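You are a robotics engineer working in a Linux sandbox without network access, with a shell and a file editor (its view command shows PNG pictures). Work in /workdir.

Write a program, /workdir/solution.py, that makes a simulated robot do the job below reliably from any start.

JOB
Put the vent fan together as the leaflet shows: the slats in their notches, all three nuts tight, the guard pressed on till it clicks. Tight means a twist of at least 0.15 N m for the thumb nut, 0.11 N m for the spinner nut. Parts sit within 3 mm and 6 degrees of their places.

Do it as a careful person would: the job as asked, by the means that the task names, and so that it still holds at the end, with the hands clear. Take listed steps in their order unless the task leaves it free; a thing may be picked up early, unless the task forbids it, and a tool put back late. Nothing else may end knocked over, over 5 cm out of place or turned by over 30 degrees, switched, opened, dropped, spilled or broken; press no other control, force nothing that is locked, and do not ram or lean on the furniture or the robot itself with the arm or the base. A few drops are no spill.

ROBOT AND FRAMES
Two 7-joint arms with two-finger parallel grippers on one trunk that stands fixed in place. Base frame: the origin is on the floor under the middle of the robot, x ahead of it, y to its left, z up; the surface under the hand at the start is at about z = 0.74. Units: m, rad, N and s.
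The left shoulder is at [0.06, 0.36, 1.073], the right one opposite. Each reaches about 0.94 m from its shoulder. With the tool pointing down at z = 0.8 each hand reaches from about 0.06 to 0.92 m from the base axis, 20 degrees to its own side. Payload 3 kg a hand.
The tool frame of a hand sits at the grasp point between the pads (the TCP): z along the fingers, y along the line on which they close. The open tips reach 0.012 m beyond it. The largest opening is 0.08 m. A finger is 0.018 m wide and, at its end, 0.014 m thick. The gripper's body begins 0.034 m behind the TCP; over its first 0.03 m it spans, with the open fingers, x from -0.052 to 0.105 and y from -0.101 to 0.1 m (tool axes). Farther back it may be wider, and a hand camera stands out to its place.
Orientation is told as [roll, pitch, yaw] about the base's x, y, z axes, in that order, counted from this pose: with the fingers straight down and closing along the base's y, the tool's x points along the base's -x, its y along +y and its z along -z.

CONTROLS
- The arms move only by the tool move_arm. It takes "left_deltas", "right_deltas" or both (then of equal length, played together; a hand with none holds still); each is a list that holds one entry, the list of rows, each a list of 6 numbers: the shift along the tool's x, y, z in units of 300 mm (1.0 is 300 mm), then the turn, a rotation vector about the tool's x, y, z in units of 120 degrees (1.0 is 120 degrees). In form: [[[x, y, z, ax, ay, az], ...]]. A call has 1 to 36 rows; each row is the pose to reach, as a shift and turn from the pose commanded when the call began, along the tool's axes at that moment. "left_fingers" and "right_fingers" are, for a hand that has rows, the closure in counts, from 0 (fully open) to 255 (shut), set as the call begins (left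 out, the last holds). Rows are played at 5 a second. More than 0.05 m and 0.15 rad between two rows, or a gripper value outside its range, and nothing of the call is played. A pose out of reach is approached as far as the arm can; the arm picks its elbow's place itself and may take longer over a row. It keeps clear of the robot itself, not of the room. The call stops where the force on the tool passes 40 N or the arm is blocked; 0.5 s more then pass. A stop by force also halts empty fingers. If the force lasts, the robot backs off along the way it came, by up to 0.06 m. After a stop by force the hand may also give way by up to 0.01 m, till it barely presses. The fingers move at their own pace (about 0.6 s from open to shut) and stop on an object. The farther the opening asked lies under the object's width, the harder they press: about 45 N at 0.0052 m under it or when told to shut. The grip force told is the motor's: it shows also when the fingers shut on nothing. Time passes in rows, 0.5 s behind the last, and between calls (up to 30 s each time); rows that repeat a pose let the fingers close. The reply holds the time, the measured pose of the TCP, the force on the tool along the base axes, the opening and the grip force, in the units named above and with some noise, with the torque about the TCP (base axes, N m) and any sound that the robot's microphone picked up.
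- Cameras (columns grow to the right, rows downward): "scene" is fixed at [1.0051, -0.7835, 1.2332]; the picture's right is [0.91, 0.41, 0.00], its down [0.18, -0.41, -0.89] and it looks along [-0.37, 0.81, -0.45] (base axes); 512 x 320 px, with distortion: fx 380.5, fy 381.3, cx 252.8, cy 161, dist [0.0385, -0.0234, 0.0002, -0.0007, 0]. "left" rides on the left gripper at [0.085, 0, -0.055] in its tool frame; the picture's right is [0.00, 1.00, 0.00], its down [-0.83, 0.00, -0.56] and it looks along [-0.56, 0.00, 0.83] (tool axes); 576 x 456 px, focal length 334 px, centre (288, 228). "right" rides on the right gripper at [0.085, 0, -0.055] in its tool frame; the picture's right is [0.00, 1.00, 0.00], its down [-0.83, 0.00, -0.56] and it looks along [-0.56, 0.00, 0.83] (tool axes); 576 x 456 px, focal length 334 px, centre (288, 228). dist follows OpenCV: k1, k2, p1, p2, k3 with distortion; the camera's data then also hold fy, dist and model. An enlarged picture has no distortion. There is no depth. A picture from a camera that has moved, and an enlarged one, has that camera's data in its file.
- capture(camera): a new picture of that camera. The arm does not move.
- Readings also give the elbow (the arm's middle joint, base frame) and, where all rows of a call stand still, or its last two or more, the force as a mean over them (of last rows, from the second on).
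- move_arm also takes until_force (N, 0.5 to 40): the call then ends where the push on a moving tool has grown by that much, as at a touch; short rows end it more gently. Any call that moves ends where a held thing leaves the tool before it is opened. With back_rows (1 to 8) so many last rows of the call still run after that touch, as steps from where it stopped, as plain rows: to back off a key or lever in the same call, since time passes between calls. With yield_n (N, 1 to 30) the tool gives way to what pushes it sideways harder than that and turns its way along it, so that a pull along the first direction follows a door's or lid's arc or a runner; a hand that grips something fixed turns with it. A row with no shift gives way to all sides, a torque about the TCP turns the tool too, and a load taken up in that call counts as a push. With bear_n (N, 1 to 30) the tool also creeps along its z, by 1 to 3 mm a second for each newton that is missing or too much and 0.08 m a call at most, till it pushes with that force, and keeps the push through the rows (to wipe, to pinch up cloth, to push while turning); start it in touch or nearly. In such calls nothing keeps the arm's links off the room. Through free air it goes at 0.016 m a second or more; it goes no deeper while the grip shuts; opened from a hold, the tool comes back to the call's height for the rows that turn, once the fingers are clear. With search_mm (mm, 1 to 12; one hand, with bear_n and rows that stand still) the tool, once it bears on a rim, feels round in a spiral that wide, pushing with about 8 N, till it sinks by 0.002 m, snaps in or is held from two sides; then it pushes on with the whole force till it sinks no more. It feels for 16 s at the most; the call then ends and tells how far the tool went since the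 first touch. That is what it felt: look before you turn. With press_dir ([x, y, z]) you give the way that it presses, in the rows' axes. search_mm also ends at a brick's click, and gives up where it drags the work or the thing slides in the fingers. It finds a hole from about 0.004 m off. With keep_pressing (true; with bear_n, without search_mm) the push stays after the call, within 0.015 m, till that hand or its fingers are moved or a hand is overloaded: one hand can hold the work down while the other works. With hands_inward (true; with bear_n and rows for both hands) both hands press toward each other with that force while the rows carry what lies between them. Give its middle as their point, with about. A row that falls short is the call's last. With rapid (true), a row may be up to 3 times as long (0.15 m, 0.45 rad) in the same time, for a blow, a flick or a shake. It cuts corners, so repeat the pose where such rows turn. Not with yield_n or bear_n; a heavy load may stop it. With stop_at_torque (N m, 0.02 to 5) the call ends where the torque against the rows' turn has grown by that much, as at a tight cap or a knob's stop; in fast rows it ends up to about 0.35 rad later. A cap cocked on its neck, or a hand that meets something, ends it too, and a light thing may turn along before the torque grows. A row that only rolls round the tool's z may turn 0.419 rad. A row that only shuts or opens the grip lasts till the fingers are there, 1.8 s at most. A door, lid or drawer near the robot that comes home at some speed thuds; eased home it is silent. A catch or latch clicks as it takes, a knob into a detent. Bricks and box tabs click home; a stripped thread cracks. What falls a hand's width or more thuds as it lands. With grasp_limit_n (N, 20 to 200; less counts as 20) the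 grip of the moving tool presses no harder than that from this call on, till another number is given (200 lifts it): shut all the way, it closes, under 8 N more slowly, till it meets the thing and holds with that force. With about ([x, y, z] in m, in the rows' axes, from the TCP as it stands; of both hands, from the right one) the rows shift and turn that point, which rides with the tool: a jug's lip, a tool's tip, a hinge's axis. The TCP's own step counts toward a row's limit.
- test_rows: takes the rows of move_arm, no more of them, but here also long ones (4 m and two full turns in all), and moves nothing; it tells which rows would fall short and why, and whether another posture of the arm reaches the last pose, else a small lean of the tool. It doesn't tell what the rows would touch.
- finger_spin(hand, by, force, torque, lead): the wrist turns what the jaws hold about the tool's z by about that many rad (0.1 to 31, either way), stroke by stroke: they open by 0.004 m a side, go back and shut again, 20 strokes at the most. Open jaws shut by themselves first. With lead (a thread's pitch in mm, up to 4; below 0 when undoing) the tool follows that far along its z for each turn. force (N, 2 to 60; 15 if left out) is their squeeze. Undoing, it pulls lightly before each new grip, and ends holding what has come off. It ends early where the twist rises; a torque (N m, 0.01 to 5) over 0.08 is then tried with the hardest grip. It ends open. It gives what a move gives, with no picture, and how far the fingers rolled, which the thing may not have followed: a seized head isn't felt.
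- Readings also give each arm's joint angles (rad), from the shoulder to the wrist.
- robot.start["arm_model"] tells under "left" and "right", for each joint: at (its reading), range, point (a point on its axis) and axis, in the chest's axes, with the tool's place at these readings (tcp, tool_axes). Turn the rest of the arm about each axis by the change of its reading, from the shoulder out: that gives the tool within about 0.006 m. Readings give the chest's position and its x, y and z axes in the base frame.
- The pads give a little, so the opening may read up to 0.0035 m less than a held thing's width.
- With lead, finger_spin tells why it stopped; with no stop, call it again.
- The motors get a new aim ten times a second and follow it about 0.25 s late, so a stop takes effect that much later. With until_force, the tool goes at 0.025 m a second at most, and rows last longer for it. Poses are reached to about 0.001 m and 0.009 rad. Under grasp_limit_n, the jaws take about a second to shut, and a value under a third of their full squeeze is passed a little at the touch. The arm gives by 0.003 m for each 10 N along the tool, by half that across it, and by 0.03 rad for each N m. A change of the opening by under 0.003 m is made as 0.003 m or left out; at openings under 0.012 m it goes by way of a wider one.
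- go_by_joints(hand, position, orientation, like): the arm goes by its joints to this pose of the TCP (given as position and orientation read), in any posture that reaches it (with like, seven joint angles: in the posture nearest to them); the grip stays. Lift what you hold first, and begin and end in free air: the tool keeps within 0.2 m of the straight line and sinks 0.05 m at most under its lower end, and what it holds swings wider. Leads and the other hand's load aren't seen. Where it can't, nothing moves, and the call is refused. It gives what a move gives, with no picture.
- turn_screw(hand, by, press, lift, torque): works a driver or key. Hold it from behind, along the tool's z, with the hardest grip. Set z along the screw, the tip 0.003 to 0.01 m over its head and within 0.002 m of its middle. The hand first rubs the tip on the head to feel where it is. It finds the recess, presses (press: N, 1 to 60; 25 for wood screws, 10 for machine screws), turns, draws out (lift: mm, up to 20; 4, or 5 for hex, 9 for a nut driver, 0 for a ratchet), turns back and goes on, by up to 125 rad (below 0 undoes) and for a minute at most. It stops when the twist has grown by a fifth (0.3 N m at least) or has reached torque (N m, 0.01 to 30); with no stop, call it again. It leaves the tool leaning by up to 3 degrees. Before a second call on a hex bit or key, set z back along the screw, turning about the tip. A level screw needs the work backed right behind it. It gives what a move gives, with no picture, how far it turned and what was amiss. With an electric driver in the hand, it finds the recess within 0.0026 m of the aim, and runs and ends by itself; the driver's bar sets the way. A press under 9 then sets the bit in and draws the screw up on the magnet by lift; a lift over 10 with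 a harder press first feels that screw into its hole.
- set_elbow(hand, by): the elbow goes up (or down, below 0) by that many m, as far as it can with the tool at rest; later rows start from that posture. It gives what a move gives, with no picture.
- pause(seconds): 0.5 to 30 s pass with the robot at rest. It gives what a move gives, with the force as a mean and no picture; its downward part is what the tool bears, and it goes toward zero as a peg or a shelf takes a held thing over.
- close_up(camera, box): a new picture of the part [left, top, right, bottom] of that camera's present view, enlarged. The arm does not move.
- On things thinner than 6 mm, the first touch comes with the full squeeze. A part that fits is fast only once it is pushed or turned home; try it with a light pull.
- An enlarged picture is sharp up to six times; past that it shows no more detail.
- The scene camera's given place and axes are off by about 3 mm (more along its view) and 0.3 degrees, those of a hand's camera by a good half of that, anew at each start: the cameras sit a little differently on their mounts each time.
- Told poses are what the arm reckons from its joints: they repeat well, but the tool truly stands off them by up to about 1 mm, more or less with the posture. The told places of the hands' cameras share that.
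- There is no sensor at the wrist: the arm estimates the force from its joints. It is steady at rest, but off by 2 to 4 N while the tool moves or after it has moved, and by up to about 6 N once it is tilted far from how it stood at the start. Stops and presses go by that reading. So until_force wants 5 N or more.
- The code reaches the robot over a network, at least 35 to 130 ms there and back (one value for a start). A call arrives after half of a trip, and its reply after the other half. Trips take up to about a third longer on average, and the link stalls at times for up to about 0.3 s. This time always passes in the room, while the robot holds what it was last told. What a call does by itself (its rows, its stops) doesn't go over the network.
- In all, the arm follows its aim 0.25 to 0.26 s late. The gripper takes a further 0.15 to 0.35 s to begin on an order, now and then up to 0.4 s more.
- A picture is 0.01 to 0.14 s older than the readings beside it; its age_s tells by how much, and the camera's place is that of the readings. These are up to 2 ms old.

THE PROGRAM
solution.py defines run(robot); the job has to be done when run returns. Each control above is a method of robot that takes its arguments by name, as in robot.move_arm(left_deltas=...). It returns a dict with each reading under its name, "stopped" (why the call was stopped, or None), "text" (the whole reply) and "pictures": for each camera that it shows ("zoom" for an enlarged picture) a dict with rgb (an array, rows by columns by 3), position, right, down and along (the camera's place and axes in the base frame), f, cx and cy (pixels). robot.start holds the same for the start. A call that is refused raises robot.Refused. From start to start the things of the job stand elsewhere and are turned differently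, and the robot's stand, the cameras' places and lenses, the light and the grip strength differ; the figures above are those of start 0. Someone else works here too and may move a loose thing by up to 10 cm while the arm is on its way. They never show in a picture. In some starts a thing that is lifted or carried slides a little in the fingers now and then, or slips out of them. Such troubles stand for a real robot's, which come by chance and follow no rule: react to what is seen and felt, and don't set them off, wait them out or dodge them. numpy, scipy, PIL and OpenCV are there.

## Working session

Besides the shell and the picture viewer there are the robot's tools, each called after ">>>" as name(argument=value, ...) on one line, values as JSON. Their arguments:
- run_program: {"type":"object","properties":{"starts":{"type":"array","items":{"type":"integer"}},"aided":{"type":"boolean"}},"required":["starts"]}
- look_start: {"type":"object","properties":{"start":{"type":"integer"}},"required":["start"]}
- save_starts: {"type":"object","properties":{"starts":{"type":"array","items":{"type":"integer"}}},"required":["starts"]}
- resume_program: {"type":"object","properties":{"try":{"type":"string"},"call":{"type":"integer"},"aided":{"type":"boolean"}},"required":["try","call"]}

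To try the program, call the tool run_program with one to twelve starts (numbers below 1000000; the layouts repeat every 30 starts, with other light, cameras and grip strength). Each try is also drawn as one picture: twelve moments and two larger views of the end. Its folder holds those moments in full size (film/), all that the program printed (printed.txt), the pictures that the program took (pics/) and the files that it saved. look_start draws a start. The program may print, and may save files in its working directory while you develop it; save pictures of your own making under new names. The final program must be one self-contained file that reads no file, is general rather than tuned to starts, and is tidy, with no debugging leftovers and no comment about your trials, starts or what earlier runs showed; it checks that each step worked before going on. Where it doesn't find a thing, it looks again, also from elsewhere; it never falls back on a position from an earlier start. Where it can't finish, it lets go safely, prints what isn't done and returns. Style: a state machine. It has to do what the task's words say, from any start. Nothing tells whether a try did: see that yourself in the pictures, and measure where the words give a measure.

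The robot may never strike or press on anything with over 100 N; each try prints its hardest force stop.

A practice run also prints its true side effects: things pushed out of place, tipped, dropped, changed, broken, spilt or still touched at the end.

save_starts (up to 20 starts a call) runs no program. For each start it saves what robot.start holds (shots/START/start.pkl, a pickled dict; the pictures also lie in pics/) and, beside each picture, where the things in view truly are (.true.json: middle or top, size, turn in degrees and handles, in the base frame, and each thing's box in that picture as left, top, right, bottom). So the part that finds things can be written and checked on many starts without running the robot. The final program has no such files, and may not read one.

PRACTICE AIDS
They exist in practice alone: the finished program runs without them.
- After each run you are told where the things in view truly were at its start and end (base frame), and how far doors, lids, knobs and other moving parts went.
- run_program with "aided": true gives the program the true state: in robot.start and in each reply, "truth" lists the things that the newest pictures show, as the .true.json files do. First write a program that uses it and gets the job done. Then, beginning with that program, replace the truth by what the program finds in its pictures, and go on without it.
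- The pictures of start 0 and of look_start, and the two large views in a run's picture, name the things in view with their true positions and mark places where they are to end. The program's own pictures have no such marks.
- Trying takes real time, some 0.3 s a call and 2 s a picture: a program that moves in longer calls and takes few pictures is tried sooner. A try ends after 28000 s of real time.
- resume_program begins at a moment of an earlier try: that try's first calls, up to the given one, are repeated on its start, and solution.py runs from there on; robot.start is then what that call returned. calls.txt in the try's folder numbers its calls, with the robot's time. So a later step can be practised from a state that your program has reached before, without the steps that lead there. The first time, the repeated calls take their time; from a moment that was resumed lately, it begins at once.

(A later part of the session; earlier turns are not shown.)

```bash
cd /workdir && cat src/p3_vision.py
```

```text
# ---------------------------------------------------------------- seeing

ALONG = np.array([85.0, 0.0, -125.0]) / np.hypot(85.0, 125.0)
MOUNT = pose_of((-0.085, 0.0, 0.055), np.c_[(0, 1, 0), np.cross(ALONG, (0, 1, 0)), ALONG])
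CHROMA_GAIN = 2.0
FAINTEST_EDGE = 0.012
CELL = 2 * MM
DIRECTIONS = 12


def ramp(value, none, full):
    return np.clip((value - none) / (full - none), 0, 1)


class View:
    """A hand camera's picture with the poses of hand and camera."""

    def __init__(self, picture, place, opening, mount):
        told = np.c_[picture["right"], picture["down"], picture["along"]]
        self.hand = pose_of(place, Rotation.from_matrix(told @ MOUNT[:3, :3].T).as_matrix())
        self.camera = self.hand @ mount
        self.focal, self.centre = picture["f"], np.array([picture["cx"], picture["cy"]]) - 0.5
        self.rgb = np.asarray(picture["rgb"])[..., :3]
        self.fingers = finger_shape(opening)
        light = self.rgb.astype(np.float32)
        grey = light.mean(2, keepdims=True)
        self.tones = cv2.GaussianBlur(grey + CHROMA_GAIN * cv2.GaussianBlur(light - grey, (0, 0), 0.7), (0, 0), 0.7)

    def project(self, points):
        local = carry(inverse(self.camera), points)
        depth = np.maximum(local[..., 2:], 1e-3)
        return self.focal * local[..., :2] / depth + self.centre, depth[..., 0]

    def contains(self, pixels, border=3):
        return ((pixels > border) & (pixels < np.array(self.rgb.shape[1::-1]) - 1 - border)).all(-1)

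    def sees(self, points, others=()):
        """Which points lie in the picture, clear of the fingers and of other (shape, pose) pairs."""
        seen = self.contains(self.project(points)[0])
        for shape, pose in [(self.fingers, self.hand), *others]:
            back = inverse(pose)
            seen &= ~shape.hides(carry(back, self.camera[:3, 3]), carry(back, points), 0.7 * MM)
        return seen

    @staticmethod
    def sample(image, pixels):
        pixels = pixels.astype(np.float32)
        return cv2.remap(image, pixels[..., 0], pixels[..., 1], cv2.INTER_LINEAR, borderMode=cv2.BORDER_REPLICATE)

    def colour(self, name):
        """How well each pixel has the colour, from 0 to 1."""
        red, green, blue = np.moveaxis(cv2.GaussianBlur(self.rgb.astype(np.float32), (0, 0), 0.7), 2, 0)
        light = (red + green + blue) / 3 + 10
        warmth, tint = (red - blue) / light / 0.03, (green - (red + blue) / 2) / light / 0.03
        neutral = ramp(np.abs(tint), 3.5, 2)
        return {"green": ramp(tint, 2.5, 4.5) * ramp(warmth, -11, -7),
                "teal": ramp(tint, 2, 4) * ramp(warmth, -4, -8),
                "orange": ramp(tint, -5, -3) * ramp(warmth, 12, 18),
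                "red": ramp(tint, -1.5, -4),
                "grey": neutral * ramp(warmth, 8, 4) * ramp(light, 50, 90),
                "white": neutral * ramp(warmth, 10, 6) * ramp(light, 100, 150),
                "black": neutral * ramp(light, 160, 120)}[name]

    def painted(self, shape, pose, others=()):
        """How well the thing's coloured spots are borne out; those out of sight don't count."""
        match = 1.0
        for colour, spots in shape.spots:
            points = carry(pose, spots)
            seen = self.sees(points, others) & ~shape.hides(carry(inverse(pose), self.camera[:3, 3]), spots, -1 * MM)
            if seen.any():
                match = min(match, self.sample(self.colour(colour), self.project(points[seen])[0][None]).mean())
        return match

    def flatten(self, image, xs, ys, z):
        """The image as a map of the level plane at height z, and where it covers that plane."""
        pixels = self.project(np.stack(np.broadcast_arrays(xs[:, None], ys[None], z), -1))[0]
        return self.sample(image, pixels), self.contains(pixels)

    def edge_maps(self, xs, ys, z):
        """For each direction, how clearly an edge runs across it on the level plane at height z."""
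        tones, covered = self.flatten(self.tones, xs, ys, z)
        along_x, along_y = np.gradient(cv2.GaussianBlur(tones, (0, 0), 0.6), axis=(0, 1))
        doubled = ((along_x + 1j * along_y) ** 2).mean(2)
        strength = covered * ramp(np.sqrt(np.abs(doubled)) / (tones.mean(2) + 25), 0.008, 0.04)
        doubled /= np.abs(doubled) + 1e-6
        turns = np.exp(-2j * np.pi * np.arange(DIRECTIONS) / DIRECTIONS)
        return [cv2.dilate(np.float32(strength * ramp((doubled * turn).real, 0.4, 0.9)), None) for turn in turns]

    def edges(self, shape, pose, reach, others=()):
        """Looks across each visible model edge, up to reach (m) either way, for the picture's edge."""
        eye = carry(inverse(pose), self.camera[:3, 3])
        outline, tangents = shape.outline(eye)
        points = carry(pose, outline)
        keep = self.sees(points, others) & ~shape.hides(eye, outline, -0.15 * MM)
        if not keep.any():
            return None
        points = points[keep]
        pixels, depth = self.project(points)
        along = self.project(points + 1e-4 * tangents[keep] @ pose[:3, :3].T)[0] - pixels
        along /= np.linalg.norm(along, axis=1, keepdims=True) + 1e-12
        across = along[:, ::-1] * (-1, 1)
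        scale = self.focal / depth
        span = np.maximum(reach * scale, 2.0)
        steps = np.arange(-np.ceil(span.max()) - 1.5, np.ceil(span.max()) + 1.6, 0.5)
        lines = pixels[:, None] + steps[None, :, None] * across[:, None]
        width = np.clip(0.3 * shape.spacing * MM * scale, 0.7, 3.0)[:, None, None] * along[:, None]
        profile = sum(self.sample(self.tones, lines + side * width) for side in (-1, 0, 1)) / 3
        slope = np.linalg.norm(profile[:, 2:] - profile[:, :-2], axis=2) / np.sqrt(3)
        before, here, after, steps = slope[:, :-2], slope[:, 1:-1], slope[:, 2:], steps[2:-2]
        contrast = here / (profile[:, 2:-2].mean(2) + 25)
        peaks = (here >= before) & (here > after) & (contrast > FAINTEST_EDGE) & (np.abs(steps) <= span[:, None])
        merit = peaks * np.sqrt(np.minimum(contrast, 0.25)) * np.exp(-(steps / span[:, None]) ** 2)
        rows, best = np.arange(len(points)), merit.argmax(1)
        before, here, after = before[rows, best], here[rows, best], after[rows, best]
        offset = steps[best] + 0.25 * (after - before) / np.maximum(2 * here - before - after, 1e-6)
        weight = peaks[rows, best] * np.minimum(contrast[rows, best] / 0.06, 1.0)
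        weight = weight / (1 + (offset / np.maximum(0.35 * span, 0.8)) ** 2)
        # How the offset, in pixels, changes as the point moves.
        local = np.c_[across, -(across * (pixels - self.centre)).sum(1) / self.focal] * scale[:, None]
        return {"points": points, "offset": offset, "weight": weight, "scale": scale, "keep": keep,
                "found": peaks[rows, best], "gain": local @ self.camera[:3, :3].T}


def fit(shape, guess, views, spread, reach=3 * MM, others=(), prior=None):
    """Moves a pose till the model's edges lie on the pictures' edges.

    spread gives how far the pose may lie off the prior: shifts along and turns about the base's axes.
    Returns the pose and the share of the model's visible edges that the pictures bear out.
    """
    pose, prior = guess.copy(), guess if prior is None else prior
    stiffness = 1 / np.square(spread)
    for span in np.r_[np.geomspace(reach, 0.4 * MM, 7), [0.4 * MM] * 2]:
        error = np.r_[prior[:3, 3] - pose[:3, 3], Rotation.from_matrix(prior[:3, :3] @ pose[:3, :3].T).as_rotvec()]
        normal, pull, hits = np.diag(stiffness), stiffness * error, []
        for view in views:
            edges = view.edges(shape, pose, span, others)
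            if edges is None:
                continue
            rows = np.c_[edges["gain"], np.cross(edges["points"] - pose[:3, 3], edges["gain"])]
            weight = edges["weight"] / (1 + (0.25 * MM * edges["scale"]) ** 2)
            normal = normal + rows.T @ (rows * weight[:, None])
            pull = pull + rows.T @ (weight * edges["offset"])
            hits.extend(edges["found"] & (np.abs(edges["offset"]) < np.maximum(0.35 * MM * edges["scale"], 0.8)))
        if len(hits) < 12:
            return guess, 0.0
        step = np.linalg.solve(normal, pull)
        pose = pose_of(pose[:3, 3] + step[:3], spin(step[3:]) @ pose[:3, :3])
    return pose, float(np.mean(hits))


def candidates(shape, view, centre, radius, floor, count):
    """Rough poses of an upright thing about a place, the likeliest first."""
    extent = np.linalg.norm(shape.points[:, :2], axis=1).max()
    margin, size = int(extent / CELL) + 2, 2 * int(radius / CELL) + 1
    axis = (np.arange(2 * (size + 2 * margin)) / 2 - size // 2 - margin) * CELL
    xs, ys = centre[0] + axis, centre[1] + axis
    chosen = np.linspace(0, len(shape.points) - 1, 70).astype(int)
    points, tangents = shape.points[chosen], shape.tangents[chosen]
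    heights = np.round(points[:, 2] / MM)
    edges = {z: [m[::2, ::2].copy() for m in view.edge_maps(xs, ys, floor + z * MM)] for z in set(heights)}
    paints = [np.multiply(*view.flatten(view.colour(colour), xs[::2], ys[::2], floor + spots[:, 2].mean()))
              for colour, spots in shape.spots]

    def mean_at(maps, places):
        cells = np.round(places[:, :2] / CELL).astype(int) + margin
        return sum(m[i:i + size, j:j + size] for m, (i, j) in zip(maps, cells)) / len(cells)

    best, best_yaw = np.zeros((size, size), np.float32), np.zeros((size, size))
    for yaw in np.arange(0, max(shape.period, 1e-6), 1.5 * CELL / extent):
        turn = upright(0, 0, 0, yaw)
        across = np.arctan2(tangents[:, 1], tangents[:, 0]) + yaw + np.pi / 2
        bins = np.round(across / np.pi * DIRECTIONS).astype(int) % DIRECTIONS
        score = mean_at([edges[z][b] for z, b in zip(heights, bins)], carry(turn, points))
        for paint, (_, spots) in zip(paints, shape.spots):
            score *= 0.2 + 0.8 * np.minimum(mean_at([paint] * len(spots), carry(turn, spots)) / 0.7, 1)
        best_yaw[score > best] = yaw
        best = np.maximum(best, score)
    poses = []
    while len(poses) < count and best.max() > 0.25:
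        i, j = np.unravel_index(best.argmax(), best.shape)
        poses.append(upright(xs[2 * (i + margin)], ys[2 * (j + margin)], floor, best_yaw[i, j]))
        best[max(i - 3, 0):i + 4, max(j - 3, 0):j + 4] = 0
    return poses


def lying(shape, rise=0.1 * MM):
    """The spread for fit of a thing that lies level."""
    return 0.01, 0.01, rise, 1e-6, 1e-6, 0.1 if shape.period else 1e-6


def find(shape, view, centre, radius, floor, count=4):
    """The upright things of this shape about a place, as (pose, support), the best borne out first."""
    fits = [fit(shape, guess, [view], lying(shape)) for guess in candidates(shape, view, centre, radius, floor, count)]
    found = []
    for pose, support in sorted(fits, key=lambda pair: -pair[1]):
        if support > 0.5 and view.painted(shape, pose) > 0.4 and all(apart(pose, p) > 20 * MM for p, _ in found):
            found.append((pose, support))
    return found


def find_tray(view):
    """The corners of the green tray nearest the middle of the view, or None."""
    xs, ys = np.arange(0.3, 1.0, CELL), view.hand[1, 3] + np.arange(-0.4, 0.4, CELL)
    green = np.multiply(*view.flatten(view.colour("green"), xs, ys, TRAY_RIM)) > 0.5
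    patches = cv2.morphologyEx(np.uint8(green), cv2.MORPH_OPEN, np.ones((2, 2)))
    outlines = [cv2.convexHull(c) for c in cv2.findContours(patches, cv2.RETR_EXTERNAL, cv2.CHAIN_APPROX_SIMPLE)[0]]
    largest = max(outlines, key=cv2.contourArea, default=None)
    if largest is None or not 0.055 < cv2.contourArea(largest) * CELL ** 2 < 0.095:
        return None
    return cv2.boxPoints(cv2.minAreaRect(largest))[:, ::-1] * CELL + (xs[0], ys[0])


def find_leaflet(views, limit):
    """A pose on the leaflet's foot, facing forward: the foremost long white edge behind a limit; or None."""
    xs, ys = np.arange(0.25, limit + 0.05, MM), np.arange(-0.45, 0.45, MM)
    edges = np.max([view.edge_maps(xs, ys, TABLE)[0] * view.flatten(view.colour("white"), xs - 3 * MM, ys, TABLE)[0]
                    for view in views], axis=0)
    edges[xs > limit] = 0
    slants = np.arange(-0.15, 0.15, 0.005)
    lengths = np.array([View.sample(edges, np.stack(np.broadcast_arrays(
        np.arange(len(ys)), np.arange(len(xs))[:, None] - slant * ys / MM), -1)).sum(1) * MM for slant in slants])
    long = np.flatnonzero(lengths.max(0) > 0.22)
    if not len(long):
        return None
    lengths[:, :max(long[-1] - 8, 0)] = 0
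    slant, row = np.unravel_index(lengths.argmax(), lengths.shape)
    return upright(xs[row], 0, TABLE, slants[slant])


def find_mount(view):
    """How the camera sits on the hand, from where it sees the fully open fingers; and the support."""
    view.fingers = Shape(1)
    shifts = [MOUNT[:3, :3] @ (0, down, along) for down in (-2, 0, 2) for along in (-7, -3.5, 0, 3.5, 7)]
    fits = [fit(PADS, view.hand @ pose_of(shift * MM), [view], [3 * MM] * 3 + [0.0025] * 3, prior=view.hand)
            for shift in shifts]
    hand, support = max(fits, key=lambda pair: pair[1])
    return inverse(hand) @ view.camera, support
```

```bash
cd /workdir && cat src/p4_arm.py src/p5_bench.py
```

```text
# ---------------------------------------------------------------- the arms

FLIP = np.array([-1.0, 1.0, -1.0])
WIDEST = 0.08
TRAVEL = 0.89


class Setback(Exception):
    """A step didn't work out."""


class Link:
    """The robot and its latest readings."""

    def __init__(self, robot):
        self.robot, self.reply = robot, robot.start

    def call(self, control, **arguments):
        try:
            self.reply = getattr(self.robot, control)(**arguments)
        except self.robot.Refused as refusal:
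            raise Setback(f"{control} was refused: {refusal}") from refusal
        return self.reply


class Arm:
    """One arm with its gripper and camera."""

    def __init__(self, link, side):
        self.link, self.side = link, side
        self.sign = 1 if side == "left" else -1
        self.shoulder = np.array([0.06, self.sign * 0.36, 1.073])
        self.mount = MOUNT

    def reading(self, name):
        return self.link.reply[f"{self.side}_{name}"]

    @property
    def pose(self):
        return pose_of(self.reading("position"), Rotation.from_euler("xyz", self.reading("orientation")).as_matrix())

    @property
    def opening(self):
        return self.reading("opening")

    def wrist(self, pose):
        """How far the wrist is turned from the middle of its range at this pose."""
        x, y, _ = pose[:3, 3] - self.shoulder
        return wrap(yaw_of(pose) - np.arctan2(y, x) + self.sign * 45 * DEG)

    def slack(self, pose):
        """How far inside the arm's reach a pose lies; the wrist's range counts 0.1 m a radian."""
        reach = 0.81 - np.linalg.norm(pose[:2, 3] - self.shoulder[:2])
        return min(reach, 0.1 * (155 * DEG - abs(self.wrist(pose))))

    def line(self, start, end, stride):
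        """Poses along the straight way, turning the way that the wrist can."""
        first, last = (np.r_[pose[:3, 3], Rotation.from_matrix(pose[:3, :3]).as_euler("xyz")] for pose in (start, end))
        change = last - first
        change[5] = self.wrist(end) - self.wrist(start) + wrap(change[5] - self.wrist(end) + self.wrist(start))
        count = int(max(np.linalg.norm(change[:3]) / stride, np.linalg.norm(change[3:]) / 0.13)) + 1
        steps = first + np.outer(np.arange(1, count + 1) / count, change)
        return [pose_of(step[:3], Rotation.from_euler("xyz", step[3:]).as_matrix()) for step in steps]

    def send(self, rows, opening=None, **options):
        """Plays rows of shift (m) and turn (rad) in the hand's axes."""
        rows = np.array(rows, float) * np.r_[FLIP / 0.3, FLIP / (120 * DEG)]
        options[f"{self.side}_deltas"] = [rows.tolist()]
        if opening is not None:
            options[f"{self.side}_fingers"] = round(255 * (1 - opening / WIDEST))
        return self.link.call("move_arm", **options)

    def play(self, poses, opening=None, **options):
        steps = [inverse(self.pose) @ pose for pose in poses]
        rows = [np.r_[step[:3, 3], Rotation.from_matrix(step[:3, :3]).as_rotvec()] for step in steps]
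        return self.send(rows, opening, **options)

    def follow(self, poses, opening=None):
        """Goes through the poses, where nothing should be in the way."""
        for i in range(0, len(poses), 20):
            part = poses[i:i + 20]
            reply = self.play(part + part[-1:], opening)
            if reply["stopped"]:
                raise Setback(f"the {self.side} arm was stopped: {reply['stopped']}")
        distance, turn = gap(self.pose, poses[-1])
        if distance > 12 * MM or turn > 4 * DEG:
            raise Setback(f"the {self.side} arm fell short")

    def go(self, *targets, opening=None, stride=0.035):
        ends = [self.pose, *targets]
        self.follow([pose for start, end in zip(ends, targets) for pose in self.line(start, end, stride)], opening)

    def travel(self, target, opening=None, height=TRAVEL):
        """Goes up, across and down."""
        start = self.pose
        corners = [at_height(pose, height) for pose in (start, target) if pose[2, 3] < height - 5 * MM]
        self.go(*corners, target, opening=opening)

    def settle(self, target):
        """Goes to a pose nearby as exactly as the arm can."""
        for tolerance in (0.3 * MM, 0.35 * MM, 0.45 * MM, 0.6 * MM):
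            distance, turn = gap(self.pose, target)
            if distance < tolerance and turn < 20 * tolerance:
                return
            self.go(target, stride=0.015)

    def lower(self, target, force=7):
        """Goes gently to a pose and stops at a touch; gives the height by which it fell short."""
        poses = self.line(self.pose, target, 4 * MM)
        for i in range(0, len(poses), 30):
            if self.play(poses[i:i + 30], until_force=force)["stopped"]:
                break
        return self.pose[2, 3] - target[2, 3]

    def rise(self, height):
        self.go(raised(self.pose, height), stride=0.015)

    def fingers(self, opening):
        self.send([np.zeros(6)], opening)

    def roll(self, angle, sink=0.0, **options):
        """Turns the hand about its own axis, anticlockwise from above."""
        count = int(abs(angle) / 0.39) + 1
        shares = np.minimum(np.arange(1, count + 2) / count, 1)
        return self.send(np.outer(shares, (0, 0, -sink, 0, 0, angle)), **options)

    def look(self):
        picture = self.link.robot.capture(camera=self.side)["pictures"][self.side]
        return View(picture, self.reading("position"), self.opening, self.mount)


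# ---------------------------------------------------------------- handling the parts

@dataclass(frozen=True)
class Part:
    """A kind of part and how it is handled; lengths in mm."""
    name: str
    shape: Shape
    side: str       # the arm that handles it
    height: float
    hold: float     # the grasp point's height over its underside
    width: float    # the opening when it is held
    gape: float     # the opening with which the fingers come down


SLAT_PART = Part("slat", SLAT, "left", 9, 16.5, 6.7, 20)
HOUSING_PART = Part("housing", HOUSING, "right", 72, 41, 41.6, 50)
NUT_PART = Part("thumb nut", NUT, "right", 17, 20, 21.6, 36)
WHEEL_PART = Part("fan wheel", WHEEL, "left", 22, 27, 30.8, 42)
SPINNER_PART = Part("spinner nut", SPINNER, "right", 18, 17.5, 21.9, 36)
GUARD_PART = Part("guard", GUARD, "left", 42, 44, 30.5, 45)

HAND_OUTLINE = MM * np.array([(x, y, 34) for x in (-26, 26) for y in range(-100, 101, 25)]
                             + [(x, y, 48) for x in (-105, -70, 50) for y in (-25, 25)]
                             + [(0, y, -12) for y in (-35, 35)])
FREE = (3 * MM, 3 * MM, 3 * MM, 0.1, 0.1, 0.1)


@dataclass
class Load:
    """A part in a hand."""
    part: Part
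    pose: np.ndarray    # in the hand's axes
    support: float
    origin: np.ndarray  # the hand's pose where it took the part


class Bench:
    """What is known of the table, and the skills that the job's steps share."""

    def __init__(self, robot):
        self.link = Link(robot)
        self.arms = {side: Arm(self.link, side) for side in ("left", "right")}
        self.left, self.right = self.arms.values()
        self.trays, self.leaflet = {}, None
        self.work = None    # where the frame lies
        self.spot = None    # where it should lie
        self.housed = False
        self.load = None
        self.misses = Counter()

    def park(self, arm):
        rest = upright(self.leaflet[0, 3] + 0.03, arm.sign * 0.42, 1.03)
        if gap(arm.pose, rest)[0] > 20 * MM:
            arm.travel(rest)

    def use(self, side):
        """Gives an arm, with the other out of its way."""
        self.park(self.right if side == "left" else self.left)
        return self.arms[side]

    def room(self, arm, hand, beside_tube=False):
        """The least that the hand has to spare: to the leaflet, to its arm's limits and to the housing's tube."""
        points = carry(hand, HAND_OUTLINE)
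        ahead = carry(inverse(self.leaflet), points)
        spare = [arm.slack(hand), (ahead[:, 0] + ahead[:, 2] / LEAFLET_SLOPE).min()]
        if beside_tube:
            local = carry(inverse(self.work), points)
            spare.append(np.maximum(np.linalg.norm(local[:, :2], axis=1) - 56 * MM, local[:, 2] - 96 * MM).min())
        return min(*spare, 20 * MM)

    def overlook(self, arm, centre, height):
        """A picture of the table about a place."""
        arm.travel(upright(centre[0] - 0.05, np.clip(centre[1], -0.42, 0.42), height))
        return arm.look()

    def locate(self, arm):
        """Measures the frame anew, looking farther round if it has moved; gives the picture."""
        shape = CASE if self.housed else FRAME
        for ahead, aside, height in ((0, 0, 0.98), (0, 0, 1.05), (0.05, 0.08, 1.05), (0.05, -0.08, 1.05)):
            centre = self.work[:2, 3] + (ahead, aside)
            view = self.overlook(arm, centre, height)
            pose, support = fit(shape, self.work, [view], lying(shape, 1 * MM))
            if support < 0.8:
                pose, support = max(find(shape, view, centre, 0.16, TABLE), key=lambda pair: pair[1], default=(None, 0))
            if support > 0.7:
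                pose, _ = fit(shape, pose, [view], lying(shape, 1 * MM))
                self.work = upright(*pose[:3, 3], yaw_of(self.work) + wrap(yaw_of(pose) - yaw_of(self.work), shape.period))
                if np.linalg.norm(centre - pose[:2, 3]) < 0.04 and height < 1:
                    return view
                return self.overlook(arm, pose[:2, 3], 0.98)
        raise Setback("the frame is not in sight")

    def on_work(self, pose):
        return np.abs(carry(inverse(self.work), pose[:3, 3])[:2]).max() < 82 * MM

    def seek(self, arm, part):
        """The pose of a loose part: on its tray, or else round about."""
        tray, work = self.trays[part.side].mean(0), self.work[:2, 3]
        for centre in (tray, (tray + work) / 2, work + (0.08, 0), tray + (0.1, 0), tray + (0, arm.sign * 0.1)):
            view = self.overlook(arm, centre, 1.03)
            found = [pose for pose, support in find(part.shape, view, centre, 0.24, TRAY_FLOOR, 12)
                     if support > 0.75 and not self.on_work(pose) and carry(inverse(self.leaflet), pose[:3, 3])[0] > 0]
            if found:
                pose = min(found, key=lambda pose: apart(pose, self.work))
                if part is HOUSING_PART:
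                    turns = [pose @ upright(0, 0, 0, turn) for turn in (0, np.pi / 2)]
                    pose = max(turns, key=lambda turn: fit(HOLES, turn, [view], [0.3 * MM] * 3 + [1e-6] * 3, 1 * MM)[1])
                return pose
        raise Setback(f"no {part.name} is in sight")

    def choose_grip(self, arm, part, pose, goals):
        """The hand's pose in the part's axes that leaves most room, where it is taken and at one of its goals."""
        liked = (0 if part.side == "left" else np.pi / 2) + 1.1 * self.misses[part.name]
        step = np.pi if part is SLAT_PART else np.pi / 2 if part is HOUSING_PART else np.pi / 12
        grips = [upright(0, 0, part.hold * MM, yaw) for yaw in np.arange(0, 2 * np.pi, step)]

        def merit(grip):
            there = max((self.room(arm, goal @ grip) for goal in goals), default=1)
            return min(self.room(arm, pose @ grip, self.housed), there) + MM * np.cos(yaw_of(pose @ grip) - liked)

        return max(grips, key=merit)

    def fetch(self, part, goals=()):
        """Finds a part and grips it where it lies."""
        arm, shape = self.use(part.side), part.shape
        pose = self.seek(arm, part)
        grip = self.choose_grip(arm, part, pose, goals)
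        hover = (part.height - part.hold + 22) * MM
        arm.travel(raised(pose @ grip, hover + 0.1), part.gape * MM)
        far = arm.look()
        pose, support = fit(shape, pose, [far], lying(shape), 4 * MM)
        if support > 0.7:
            arm.go(raised(pose @ grip, hover))
            near = arm.look()
            support = fit(shape, pose, [near], lying(shape, 0.7 * MM))[1]
        if support < 0.6:
            raise Setback(f"the {part.name} has moved")
        pose, _ = fit(shape, pose, [far, near], lying(shape, 0.7 * MM))
        arm.settle(raised(pose @ grip, hover))
        self.misses[part.name] += 1
        if arm.lower(pose @ grip) > 3 * MM:
            raise Setback(f"the fingers met something at the {part.name}")
        arm.fingers(0)
        held = inverse(arm.pose) @ pose
        held[1, 3] = 0
        self.load = Load(part, held, 0, arm.pose)
        if abs(arm.opening / MM - part.width) > 2:
            raise Setback(f"the fingers missed the {part.name}")
        pose, self.load.support = fit(shape, arm.pose @ held, [arm.look()], lying(shape, 0.02 * MM))
        if self.load.support < 0.5:
            raise Setback(f"the {part.name} sits badly in the fingers")
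        self.load.pose = inverse(arm.pose) @ pose
        self.misses[part.name] = 0
        return arm

    def hand_for(self, pose):
        """The hand's pose that gives the held part this pose."""
        return pose @ inverse(self.load.pose)

    def turned_for(self, pose, yaw):
        """The pose of a round held part at this place when the hand has this yaw."""
        return upright(*pose[:3, 3], yaw + yaw_of(self.load.pose))

    def bring(self, arm, pose, underside):
        """Carries the held part to a pose, its underside no lower on the way than given."""
        arm.travel(self.hand_for(pose), height=underside - self.load.pose[2, 3])
        return self.inspect(arm)

    def inspect(self, arm):
        """Checks how the held part sits in the fingers; gives the picture."""
        load = self.load
        if abs(arm.opening / MM - load.part.width) > 2:
            raise Setback(f"the {load.part.name} has slipped")
        view, expected = arm.look(), arm.pose @ load.pose
        pose, support = fit(load.part.shape, expected, [view], lying(load.part.shape, 0.02 * MM), 1.5 * MM)
        distance, turn = gap(pose, expected)
        if support < load.support - 0.2 or distance > 0.5 * MM or turn > 0.7 * DEG:
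            fit(load.part.shape, expected, [view], FREE, 4 * MM)
            raise Setback(f"the {load.part.name} has slid in the fingers")
        return view

    def carried(self, view):
        return self.load.part.shape, view.hand @ self.load.pose

    def aim(self, shape, guess, views, others=(), rise=1 * MM):
        """Measures where the held part is to go, in pictures in which it hides some of that."""
        others = [*others, *(self.carried(view) for view in views)]
        pose, support = fit(shape, guess, views, lying(shape, rise), others=others)
        if support < 0.55 or apart(pose, guess) > 5 * MM:
            raise Setback("the work isn't where it was")
        return pose

    def set_down(self, arm, pose, hover):
        """Lowers the held part to a pose till it touches; gives how far above it the part stopped."""
        arm.settle(self.hand_for(raised(pose, hover)))
        return arm.lower(self.hand_for(raised(pose, -1.5 * MM))) - 1.5 * MM

    def release(self, arm, gape):
        arm.rise(1 * MM)
        arm.fingers(gape * MM)
        self.load = None

    def recover(self):
        """Puts a held part back where it was taken, lets go, and lifts the hands."""
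        if self.load:
            arm, origin = self.arms[self.load.part.side], self.load.origin
            if arm.opening > 3 * MM and apart(arm.pose, origin) > 5 * MM:
                arm.travel(raised(origin, 15 * MM), height=max(arm.pose[2, 3] + 15 * MM, origin[2, 3] + 50 * MM))
            if arm.opening > 3 * MM:
                arm.lower(raised(origin, -1 * MM))
            self.release(arm, self.load.part.gape)
        for arm in self.arms.values():
            if arm.pose[2, 3] < TRAVEL - 5 * MM:
                if arm.reading("gripper_force") > 5:
                    arm.fingers(arm.opening + 9 * MM)
                arm.go(at_height(arm.pose, TRAVEL), stride=0.02)
```

```bash
cd /workdir && cat src/p6_job.py dev/hook.py dev/lib.py
```

```text
# ---------------------------------------------------------------- the job

FRAME_YAW = -45 * DEG
STROKE = 60 * DEG
PITCH = 1 * MM


class Job(Bench):
    """The leaflet's steps as states. Each looks, acts, and names the state that follows."""

    def __init__(self, robot):
        super().__init__(robot)
        self.tight_nuts = 0

    def survey(self):
        """Calibrates the cameras; finds trays, leaflet and frame, and a spot to work on."""
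        tries = self.misses["survey"]
        self.misses["survey"] += 1
        for arm in self.arms.values():
            x, y, z = arm.pose[:3, 3]
            arm.go(upright(x, np.clip(y, -0.42, 0.42), max(z, 1.04)), opening=WIDEST)
        for arm in self.arms.values():
            arm.go(upright(0.46 + 0.05 * (0, -1, 1)[tries % 3], arm.sign * (0.22 + 0.03 * (tries % 2)), 1.05))
        views = []
        for side, arm in self.arms.items():
            mount, support = find_mount(arm.look())
            if support < 0.85:
                raise Setback(f"the {side} fingers aren't seen clearly")
            arm.mount = mount
            views.append(arm.look())
            self.trays[side] = find_tray(views[-1])
            if self.trays[side] is None:
                raise Setback(f"the {side} tray is not in sight")
        leaflet = find_leaflet(views, min(tray[:, 0].min() for tray in self.trays.values()))
        low, high = self.trays["right"][:, 1].max(), self.trays["left"][:, 1].min()
        frames = [pair for view in views for pair in find(FRAME, view, (0.65, (low + high) / 2), 0.24, TABLE)]
        if leaflet is None or not frames:
            raise Setback("the leaflet or the frame is not in sight")
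        self.leaflet, self.work = leaflet, max(frames, key=lambda pair: pair[1])[0]
        x, y, _ = carry(leaflet, (0.133, (low + high) / 2, 0))
        self.spot = upright(x, y, TABLE, FRAME_YAW)
        return "slats"

    def on_spot(self):
        return apart(self.work, self.spot) < 10 * MM and abs(wrap(yaw_of(self.work) - yaw_of(self.spot))) < 6 * DEG

    def slide(self, arm, grips, width, gape):
        """Slides the work to its spot and turns it there, by the grip that leaves most room."""
        start, turn = self.work, wrap(yaw_of(self.spot) - yaw_of(self.work))
        shift = np.r_[self.spot[:2, 3] - start[:2, 3], 0]
        way = [pose_of(shift * share) @ start for share in np.linspace(0, 1, int(np.linalg.norm(shift) / 0.012) + 2)]
        options = []
        for angle in (turn, turn - np.sign(turn) * 2 * np.pi, turn / 2, turn / 4):
            turning = [way[-1] @ upright(0, 0, 0, a) for a in np.linspace(0, angle, int(abs(angle) / 0.1) + 2)]
            for grip in grips:
                hands = [pose @ grip for pose in way + turning]
                merit = min(self.room(arm, hand) for hand in hands) - 4 * MM * abs(wrap(turn - angle)) - MM * abs(angle)
                options.append((merit + 0.3 * MM * np.cos(arm.wrist(hands[len(hands) // 2])), grip, hands))
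        _, grip, hands = max(options, key=lambda option: option[0])
        arm.travel(raised(hands[0], 0.06), gape * MM)
        view = arm.look()
        shape = CASE if self.housed else FRAME
        pose, support = fit(shape, start, [view], lying(shape, 1 * MM))
        if support < 0.6 or apart(pose, start) > 4 * MM:
            raise Setback("the work isn't where it was")
        arm.settle(raised(pose @ grip, 0.055))
        if arm.lower(pose @ grip) > 3 * MM:
            raise Setback("the fingers met something at the work")
        arm.fingers(0)
        if abs(arm.opening / MM - width) > 3.5:
            raise Setback("the fingers missed the work")
        try:
            arm.follow([at_height(hand, arm.pose[2, 3]) for hand in hands])
        finally:
            self.work = at_height(levelled(arm.pose @ inverse(grip)), start[2, 3])
        arm.fingers(gape * MM)

    def slide_frame(self):
        bars = ((69.3, 0, np.pi / 2), (-10, 68, 0), (-10, -68, 0))
        grips = [upright(x * MM, y * MM, 21 * MM, yaw + half) for x, y, yaw in bars for half in (0, np.pi)]
        self.slide(self.use("left"), grips, 22, 34)

    def slide_case(self):
        grips = [upright(0, 0, (16 + HOUSING_PART.hold) * MM, yaw) for yaw in np.arange(0, 2 * np.pi, np.pi / 12)]
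        self.slide(self.use("right"), grips, HOUSING_PART.width, HOUSING_PART.gape)

    def seat(self, notch):
        return self.work @ upright(notch * MM, 0, 6 * MM, -np.pi / 2)

    def sits(self, view, notch):
        """Whether a slat lies in this notch."""
        pose, support = fit(SLAT, self.seat(notch), [view], FREE, 2 * MM, [(FRAME, self.work)])
        distance, turn = gap(pose, self.seat(notch))
        return support > 0.65 and distance < 2.5 * MM and turn < 5 * DEG

    def slats(self):
        """Lays the next slat, from the label's side on."""
        view = self.locate(self.use("left"))
        if not self.on_spot():
            self.slide_frame()
            return "slats"
        empty = [notch for notch in NOTCHES if not self.sits(view, notch)]
        if not empty:
            return "housing"
        arm = self.fetch(SLAT_PART, [self.seat(empty[0])])
        view = self.bring(arm, raised(self.seat(empty[0]), 18 * MM), TABLE + 55 * MM)
        self.work = self.aim(FRAME, self.work, [view])
        if self.set_down(arm, self.seat(empty[0]), 14 * MM) > 7.5 * MM:
            raise Setback("the slat didn't go into its notches")
        self.release(arm, 13)
        return "slats"

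    def housing(self):
        """Sets the housing over the studs."""
        self.locate(self.use("right"))
        if not self.on_spot():
            return "slats"
        goals = [self.work @ upright(0, 0, 16 * MM, half) for half in (0, np.pi)]
        arm = self.fetch(HOUSING_PART, goals)
        goal = max(goals, key=lambda goal: self.room(arm, self.hand_for(goal)) + MM * np.cos(arm.wrist(self.hand_for(goal))))
        self.bring(arm, raised(goal, 20 * MM), TABLE + 40 * MM)
        if abs(self.set_down(arm, goal, 17 * MM)) > 3 * MM:
            raise Setback("the housing didn't go over the studs")
        self.release(arm, HOUSING_PART.gape)
        self.housed = True
        return "place_nut"

    def stud(self, sign=-1):
        """The pose, on the housing's plate, of the stud on the right (or left)."""
        studs = [self.work @ upright(side * STUD * MM, -side * STUD * MM, 20 * MM) for side in (-1, 1)]
        return max(studs, key=lambda stud: sign * stud[1, 3])

    def facing(self):
        """The yaw at which a hand on the right-hand stud faces the tube."""
        x, y = self.work[:2, 3] - self.stud()[:2, 3]
        return np.arctan2(y, x)

    def place_nut(self):
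        """Turns a bare stud to the right-hand side and starts a thumb nut on it."""
        self.locate(self.use("right"))
        if not self.on_spot():
            self.slide_case()
            return "place_nut"
        arm = self.fetch(NUT_PART)
        views = [self.bring(arm, self.turned_for(raised(self.stud(), 28 * MM), self.facing() + side * STROKE / 2),
                            TABLE + 48 * MM) for side in (-1, 1)]
        stud = self.aim(BARE_STUD, self.stud(), views, rise=1e-6)
        goal = self.turned_for(raised(stud, 6 * MM), self.facing() + STROKE / 2)
        if abs(self.set_down(arm, goal, 8 * MM)) > 2 * MM:
            raise Setback("the thumb nut didn't go onto its stud")
        arm.rise(0.7 * MM)
        arm.roll(-STROKE, PITCH * STROKE / (2 * np.pi))
        self.load = None
        arm.fingers(31 * MM)
        return "screw_nut"

    def block(self):
        """Sets the left fingers either side of the frame's left corner, so that the frame cannot turn."""
        hand = upright(*self.work[:2, 3], self.work[2, 3] + 19 * MM, self.facing() + np.pi) @ pose_of((-112 * MM, 0, 0))
        self.left.travel(raised(hand, 40 * MM) @ pose_of((-20 * MM, 0, 0)), 27 * MM)
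        self.left.settle(raised(hand, 22 * MM))
        if self.left.lower(hand) > 3 * MM:
            raise Setback("the left fingers met something at the frame's corner")

    def screw_nut(self):
        arm = self.right
        self.block()
        for stroke in range(40):
            arm.roll(STROKE)
            arm.fingers(0)
            arm.roll(-STROKE, PITCH * STROKE / (2 * np.pi) * (stroke < 30))
            arm.fingers(31 * MM)
            if stroke % 6 == 0 or stroke > 33:
                arm.look()
        self.left.rise(0.05)
        self.tight_nuts += 1
        self.spot = self.spot @ upright(0, 0, 0, np.pi)
        return "place_nut" if self.tight_nuts < 2 else "wheel"

    def centre_over_tube(self, arm, yaw):
        """Brings the held part over the shaft; gives the housing's pose."""
        tube = raised(self.work, 16 * MM)
        views = [self.bring(arm, self.turned_for(raised(tube, rise * MM), yaw), TABLE + 100 * MM) for rise in (120, 84)]
        return self.turned_for(self.aim(TUBE, tube, views), yaw)

    def wheel(self):
        self.locate(self.use("left"))
        arm = self.fetch(WHEEL_PART)
        tube = self.centre_over_tube(arm, 0)
        if abs(self.set_down(arm, raised(tube, 40 * MM), 36 * MM)) > 2.5 * MM:
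            raise Setback("the fan wheel didn't go onto the shaft")
        self.release(arm, 38)
        return "spinner"

    def spinner(self):
        self.locate(self.use("right"))
        arm = self.fetch(SPINNER_PART)
        tube = self.centre_over_tube(arm, 170 * DEG)
        if abs(self.set_down(arm, raised(tube, 68 * MM), 8 * MM)) > 2 * MM:
            raise Setback("the spinner nut didn't go onto the shaft")
        arm.rise(0.7 * MM)
        self.load = None
        for stroke in range(12):
            arm.roll(-np.pi, PITCH / 2)
            arm.fingers(31 * MM)
            arm.look()
            arm.roll(np.pi)
            arm.fingers(0)
        arm.fingers(31 * MM)
        return "guard"

    def guard(self):
        self.locate(self.use("left"))
        arm = self.fetch(GUARD_PART)
        tube = self.centre_over_tube(arm, 0)
        self.set_down(arm, raised(tube, 58 * MM), 14 * MM)
        reply = arm.send(np.zeros((15, 6)), bear_n=25)
        arm.rise(8 * MM)
        self.release(arm, GUARD_PART.gape)
        self.locate(arm)
        return "finish"

    def finish(self):
        for arm in self.arms.values():
            self.park(arm)


def run(robot):
    job, state, setbacks = Job(robot), "survey", Counter()
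    while state:
        try:
            state = getattr(job, state)()
        except Setback as setback:
            print(f"{state}: {setback}")
            setbacks[state] += 1
            job.recover()
            if setbacks[state] > 4:
                print(f"Not done: {state} and what follows.")
                return
    print("Done.")


# ---- development wrapper
import pickle as _pk, time as _tm, traceback as _tb
_LOG = open('log.txt', 'w'); _VIEWS = []; _SEEN = {}
def _log(*a): print(*a, file=_LOG, flush=True)
def _sh(T): return ' '.join(f'{x:.1f}' for x in np.r_[T[:3, 3] * 1000, Rotation.from_matrix(T[:3, :3]).as_euler('xyz', degrees=True)])
def _nm(shape): return next((k for k, v in globals().items() if v is shape), '?')
class _Logged:
    def __init__(s, r): s.r = r; s.start = r.start; s.Refused = r.Refused; s.n = 0; s.pics = 0; s.truth(r.start)
    def truth(s, r):
        for t in r.get('truth') or []:
            key = (tuple(t['centre']), t['yaw'], t['tilt'], tuple(t['foot_top_z']))
            if key not in _SEEN.setdefault(t['name'], set()):
                _SEEN[t['name']].add(key); _log('      TRUTH', t['name'], t['centre'], t['yaw'], t['tilt'], t['foot_top_z'])
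    def __getattr__(s, name):
        def call(**k):
            r = getattr(s.r, name)(**k); s.n += 1
            if name in ('capture', 'close_up'): s.pics += 1; _log(f'#{s.n} PIC {s.pics}', k); s.truth(r); return r
            if name == 'test_rows': return r
            h = k.get('hand') or ('left' if 'left_deltas' in k else 'right')
            extra = [l[:200] for l in r['text'].split('\n') if not l.startswith(('left_', 'right_', 'chest', 'time_s', 'left joints', 'right joints', 'stops so far', 'truth'))]
            o = {a: b for a, b in k.items() if not a.endswith('deltas') and a != 'hand'}
            rows = len((k.get(h + '_deltas') or [[]])[0])
            _log(f"#{s.n} {name[:6]} {h[0].upper()} t={r['time_s']} n={rows} {o or ''} p={np.round(np.array(r[h+'_position'])*1000,1).tolist()} o={np.degrees(r[h+'_orientation']).round(1).tolist()} F={r[h+'_ft_force']} Tz={r[h+'_ft_torque'][2]} ey={r[h+'_elbow'][1]:.2f} op={r[h+'_opening']*1000:.1f} g={r[h+'_gripper_force']} {extra or ''}")
            s.truth(r)
            return r
        return call
_depth = [0]
_fit, _find, _vinit = fit, find, View.__init__
def fit(shape, guess, views, spread, *a, **k):
    T, q = _fit(shape, guess, views, spread, *a, **k)
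    if not _depth[0]: _log(f'   fit {_nm(shape)} v={[v.index for v in views]} {_sh(T)} q={q:.2f} moved={np.round((T[:3,3]-guess[:3,3])*1e3,1)}')
    return T, q
def find(shape, view, *a, **k):
    _depth[0] += 1; r = _find(shape, view, *a, **k); _depth[0] -= 1
    _log(f'   find {_nm(shape)} v={view.index}', *[f'[{_sh(T)} q={q:.2f}]' for T, q in r])
    return r
def _init(self, picture, place, opening, mount):
    _vinit(self, picture, place, opening, mount); self.index = len(_VIEWS) + 1
    _VIEWS.append(({k: v for k, v in picture.items() if k != 'rgb'}, place, opening, mount)); _pk.dump(_VIEWS, open('views.pkl', 'wb'))
View.__init__ = _init
_print = print
def print(*a, **k):
    _print(*a, **k)
    if 'file' not in k: _log('>>>', *a)
_run = run
def run(robot):
    try: _run(_Logged(robot))
    except Exception: _log(_tb.format_exc()); raise
if 'Job' in globals():
    def _wrap(name):
        f = getattr(Job, name)
        def g(self, *a, **k):
            _log('==', name); return f(self, *a, **k)
        setattr(Job, name, g)
    for _n, _f in list(vars(Job).items()):
        if callable(_f) and _f.__code__.co_argcount == 1 and _n not in ('on_spot', 'facing'): _wrap(_n)
import sys,glob,pickle,json,os
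for _f in sorted(glob.glob('/workdir/src/p[123]*.py')): exec(compile(open(_f).read(),_f,'exec'))
sys.path.insert(0,'/workdir/dev'); import tk
def loadv(path,h,mount=None):
    p=pickle.load(open(path,'rb'))
    if 'last' in p: place,op=p['last'][h+'_position'],p['last'][h+'_opening']
    else:
        told=np.c_[p['right'],p['down'],p['along']]; place=p['position']-told@MOUNT[:3,:3].T@MOUNT[:3,3]; op=0.08
    return View(p,place,op,MOUNT if mount is None else mount)
def overlay(v,items,k=2,crop=True,others=()):
    im=cv2.resize(v.rgb,None,fx=k,fy=k,interpolation=cv2.INTER_CUBIC); allp=[]
    for shape,pose in items:
        e=v.edges(shape,pose,0.4*MM,others)
        if e is None: continue
        px=(v.project(e['points'])[0]+0.5)*k-0.5; allp.append(px)
        ok=e['found']&(np.abs(e['offset'])<np.maximum(0.35*MM*e['scale'],0.8))
        for q,o in zip(px,ok): cv2.circle(im,(int(q[0]*16),int(q[1]*16)),14,(0,255,0) if o else (255,0,0),-1,cv2.LINE_AA,4)
    if crop and allp:
        a=np.vstack(allp);lo=np.maximum(a.min(0)-25,0).astype(int);hi=(a.max(0)+25).astype(int); im=im[lo[1]:hi[1],lo[0]:hi[0]]
    return im
def sheet(ims,f,cols=3,w=520,h=None):
    h=h or int(w*0.8); out=[]
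    for i in ims:
        s=min(w/i.shape[1],h/i.shape[0]); out.append(cv2.resize(i,None,fx=s,fy=s,interpolation=cv2.INTER_AREA if s<1 else cv2.INTER_CUBIC))
    tk.save(out,f,cols)
def show(T): return np.round(np.r_[T[:3,3]*1000,Rotation.from_matrix(T[:3,:3]).as_euler('xyz',degrees=True)],2)
def bundle(items,views,mount=None,free=(2e-3,2e-3,1e-6,4e-3,4e-3,4e-3),spread=(.01,.01,.003,1e-6,1e-6,.1)):
    """items: [shape,pose]; one camera mount for all views"""
    mount=MOUNT.copy() if mount is None else mount.copy(); m0=mount.copy(); n=len(items); p0=[it[1].copy() for it in items]
    for span in np.r_[np.geomspace(4*MM,.4*MM,10),[.4*MM]*4]:
        H=np.diag(1/np.square(np.r_[free,np.tile(spread,n)]))
        err=[np.r_[a[:3,3]-b[:3,3],Rotation.from_matrix(a[:3,:3]@b[:3,:3].T).as_rotvec()] for a,b in [(m0,mount)]+[(a,it[1]) for a,it in zip(p0,items)]]
        g=H@np.concatenate(err); res=[]
        for v in views:
            v.camera=v.hand@mount
            for i,(sh,T) in enumerate(items):
                e=v.edges(sh,T,span)
                if e is None: continue
                J=np.zeros((len(e['offset']),6+6*n))
                J[:,6+6*i:12+6*i]=np.c_[e['gain'],np.cross(e['points']-T[:3,3],e['gain'])]
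                J[:,:3]=-e['gain']@v.hand[:3,:3]; J[:,3:6]=-np.cross(e['points']-v.camera[:3,3],e['gain'])@v.hand[:3,:3]
                H=H+J.T@(J*e['weight'][:,None]); g=g+J.T@(e['weight']*e['offset']); res.append(np.sqrt(np.average(e['offset']**2,weights=e['weight']+1e-9)))
        d=np.linalg.solve(H,g)
        mount=pose_of(mount[:3,3]+d[:3],spin(d[3:6])@mount[:3,:3])
        for i,it in enumerate(items):
            s=d[6+6*i:12+6*i]; it[1]=pose_of(it[1][:3,3]+s[:3],spin(s[3:])@it[1][:3,:3])
    for v in views: v.camera=v.hand@mount
    return mount,res
def dmount(m): return np.round(np.r_[(m[:3,3]-MOUNT[:3,3])*1e3,Rotation.from_matrix(m[:3,:3]@MOUNT[:3,:3].T).as_rotvec()*1e3],2)
def groupfix(shape,obs,span=1*MM,others=()):
    """per edge group: least-squares shift (lateral, z) in mm over (view,pose) pairs"""
    out={}
    for v,T in obs:
        e=v.edges(shape,T,span,others)
        if e is None: continue
        t=shape.tangents[e['keep']]; lat=np.cross(t,[0,0,1.]); up=np.cross(lat,t); gl=e['gain']@T[:3,:3]*MM
        for g,a,b,o,w,f in zip(shape.groups[e['keep']],(gl*lat).sum(1),(gl*up).sum(1),e['offset'],e['weight'],e['found']): out.setdefault(g,[]).append((a,b,o,w,f))
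    for g in sorted(out):
        a=np.array(out[g]);J=a[:,:2];w=a[:,3]
        d=np.linalg.solve(J.T@(J*w[:,None])+np.eye(2)*.5,J.T@(w*a[:,2])); l=(J[:,0]*w)@a[:,2]/((J[:,0]**2)@w+1e-9)
        P=shape.points[shape.groups==g]*1e3; t=shape.tangents[shape.groups==g][0]
        print(f'g{g} p0={np.round(P[0],1)} out={np.round(np.cross(t,[0,0,1]))} n={len(a)} found={a[:,4].mean():.2f} w={w.mean():.2f} lat,z={np.round(d,2)} latonly={l:.2f}')
np.set_printoptions(suppress=True,linewidth=200)
def calib(v):
    f=v.fingers; r=find_mount(v); v.fingers=f; return r
def startmount(s,h):
    st=pickle.load(open(f'/workdir/shots/{s}/start.pkl','rb')); return calib(View(st['pictures'][h],st[h+'_position'],.08,MOUNT))[0]
FLAT=(.01,.01,.001,1e-6,1e-6,.1); ROUND=(.01,.01,.001,1e-6,1e-6,1e-6)
from PIL import Image
def runview(run,i):
    """view number i (1-based) of a run folder"""
    d=glob.glob(f'/workdir/runs/{run}')[0]; meta,place,op,mount=pickle.load(open(d+'/views.pkl','rb'))[i-1]
    for f in sorted(glob.glob(d+'/pics/*.json')):
        if f.endswith('true.json'): continue
        j=json.load(open(f))
        if np.allclose(j['position'],meta['position'],atol=1e-6) and abs(j['f']-meta['f'])<1e-6 and j.get('age_s')==meta.get('age_s',j.get('age_s')):
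            v=View({**meta,'rgb':np.array(Image.open(f[:-4]+'png').convert('RGB'))},place,op,mount); v.index=i; return v
```

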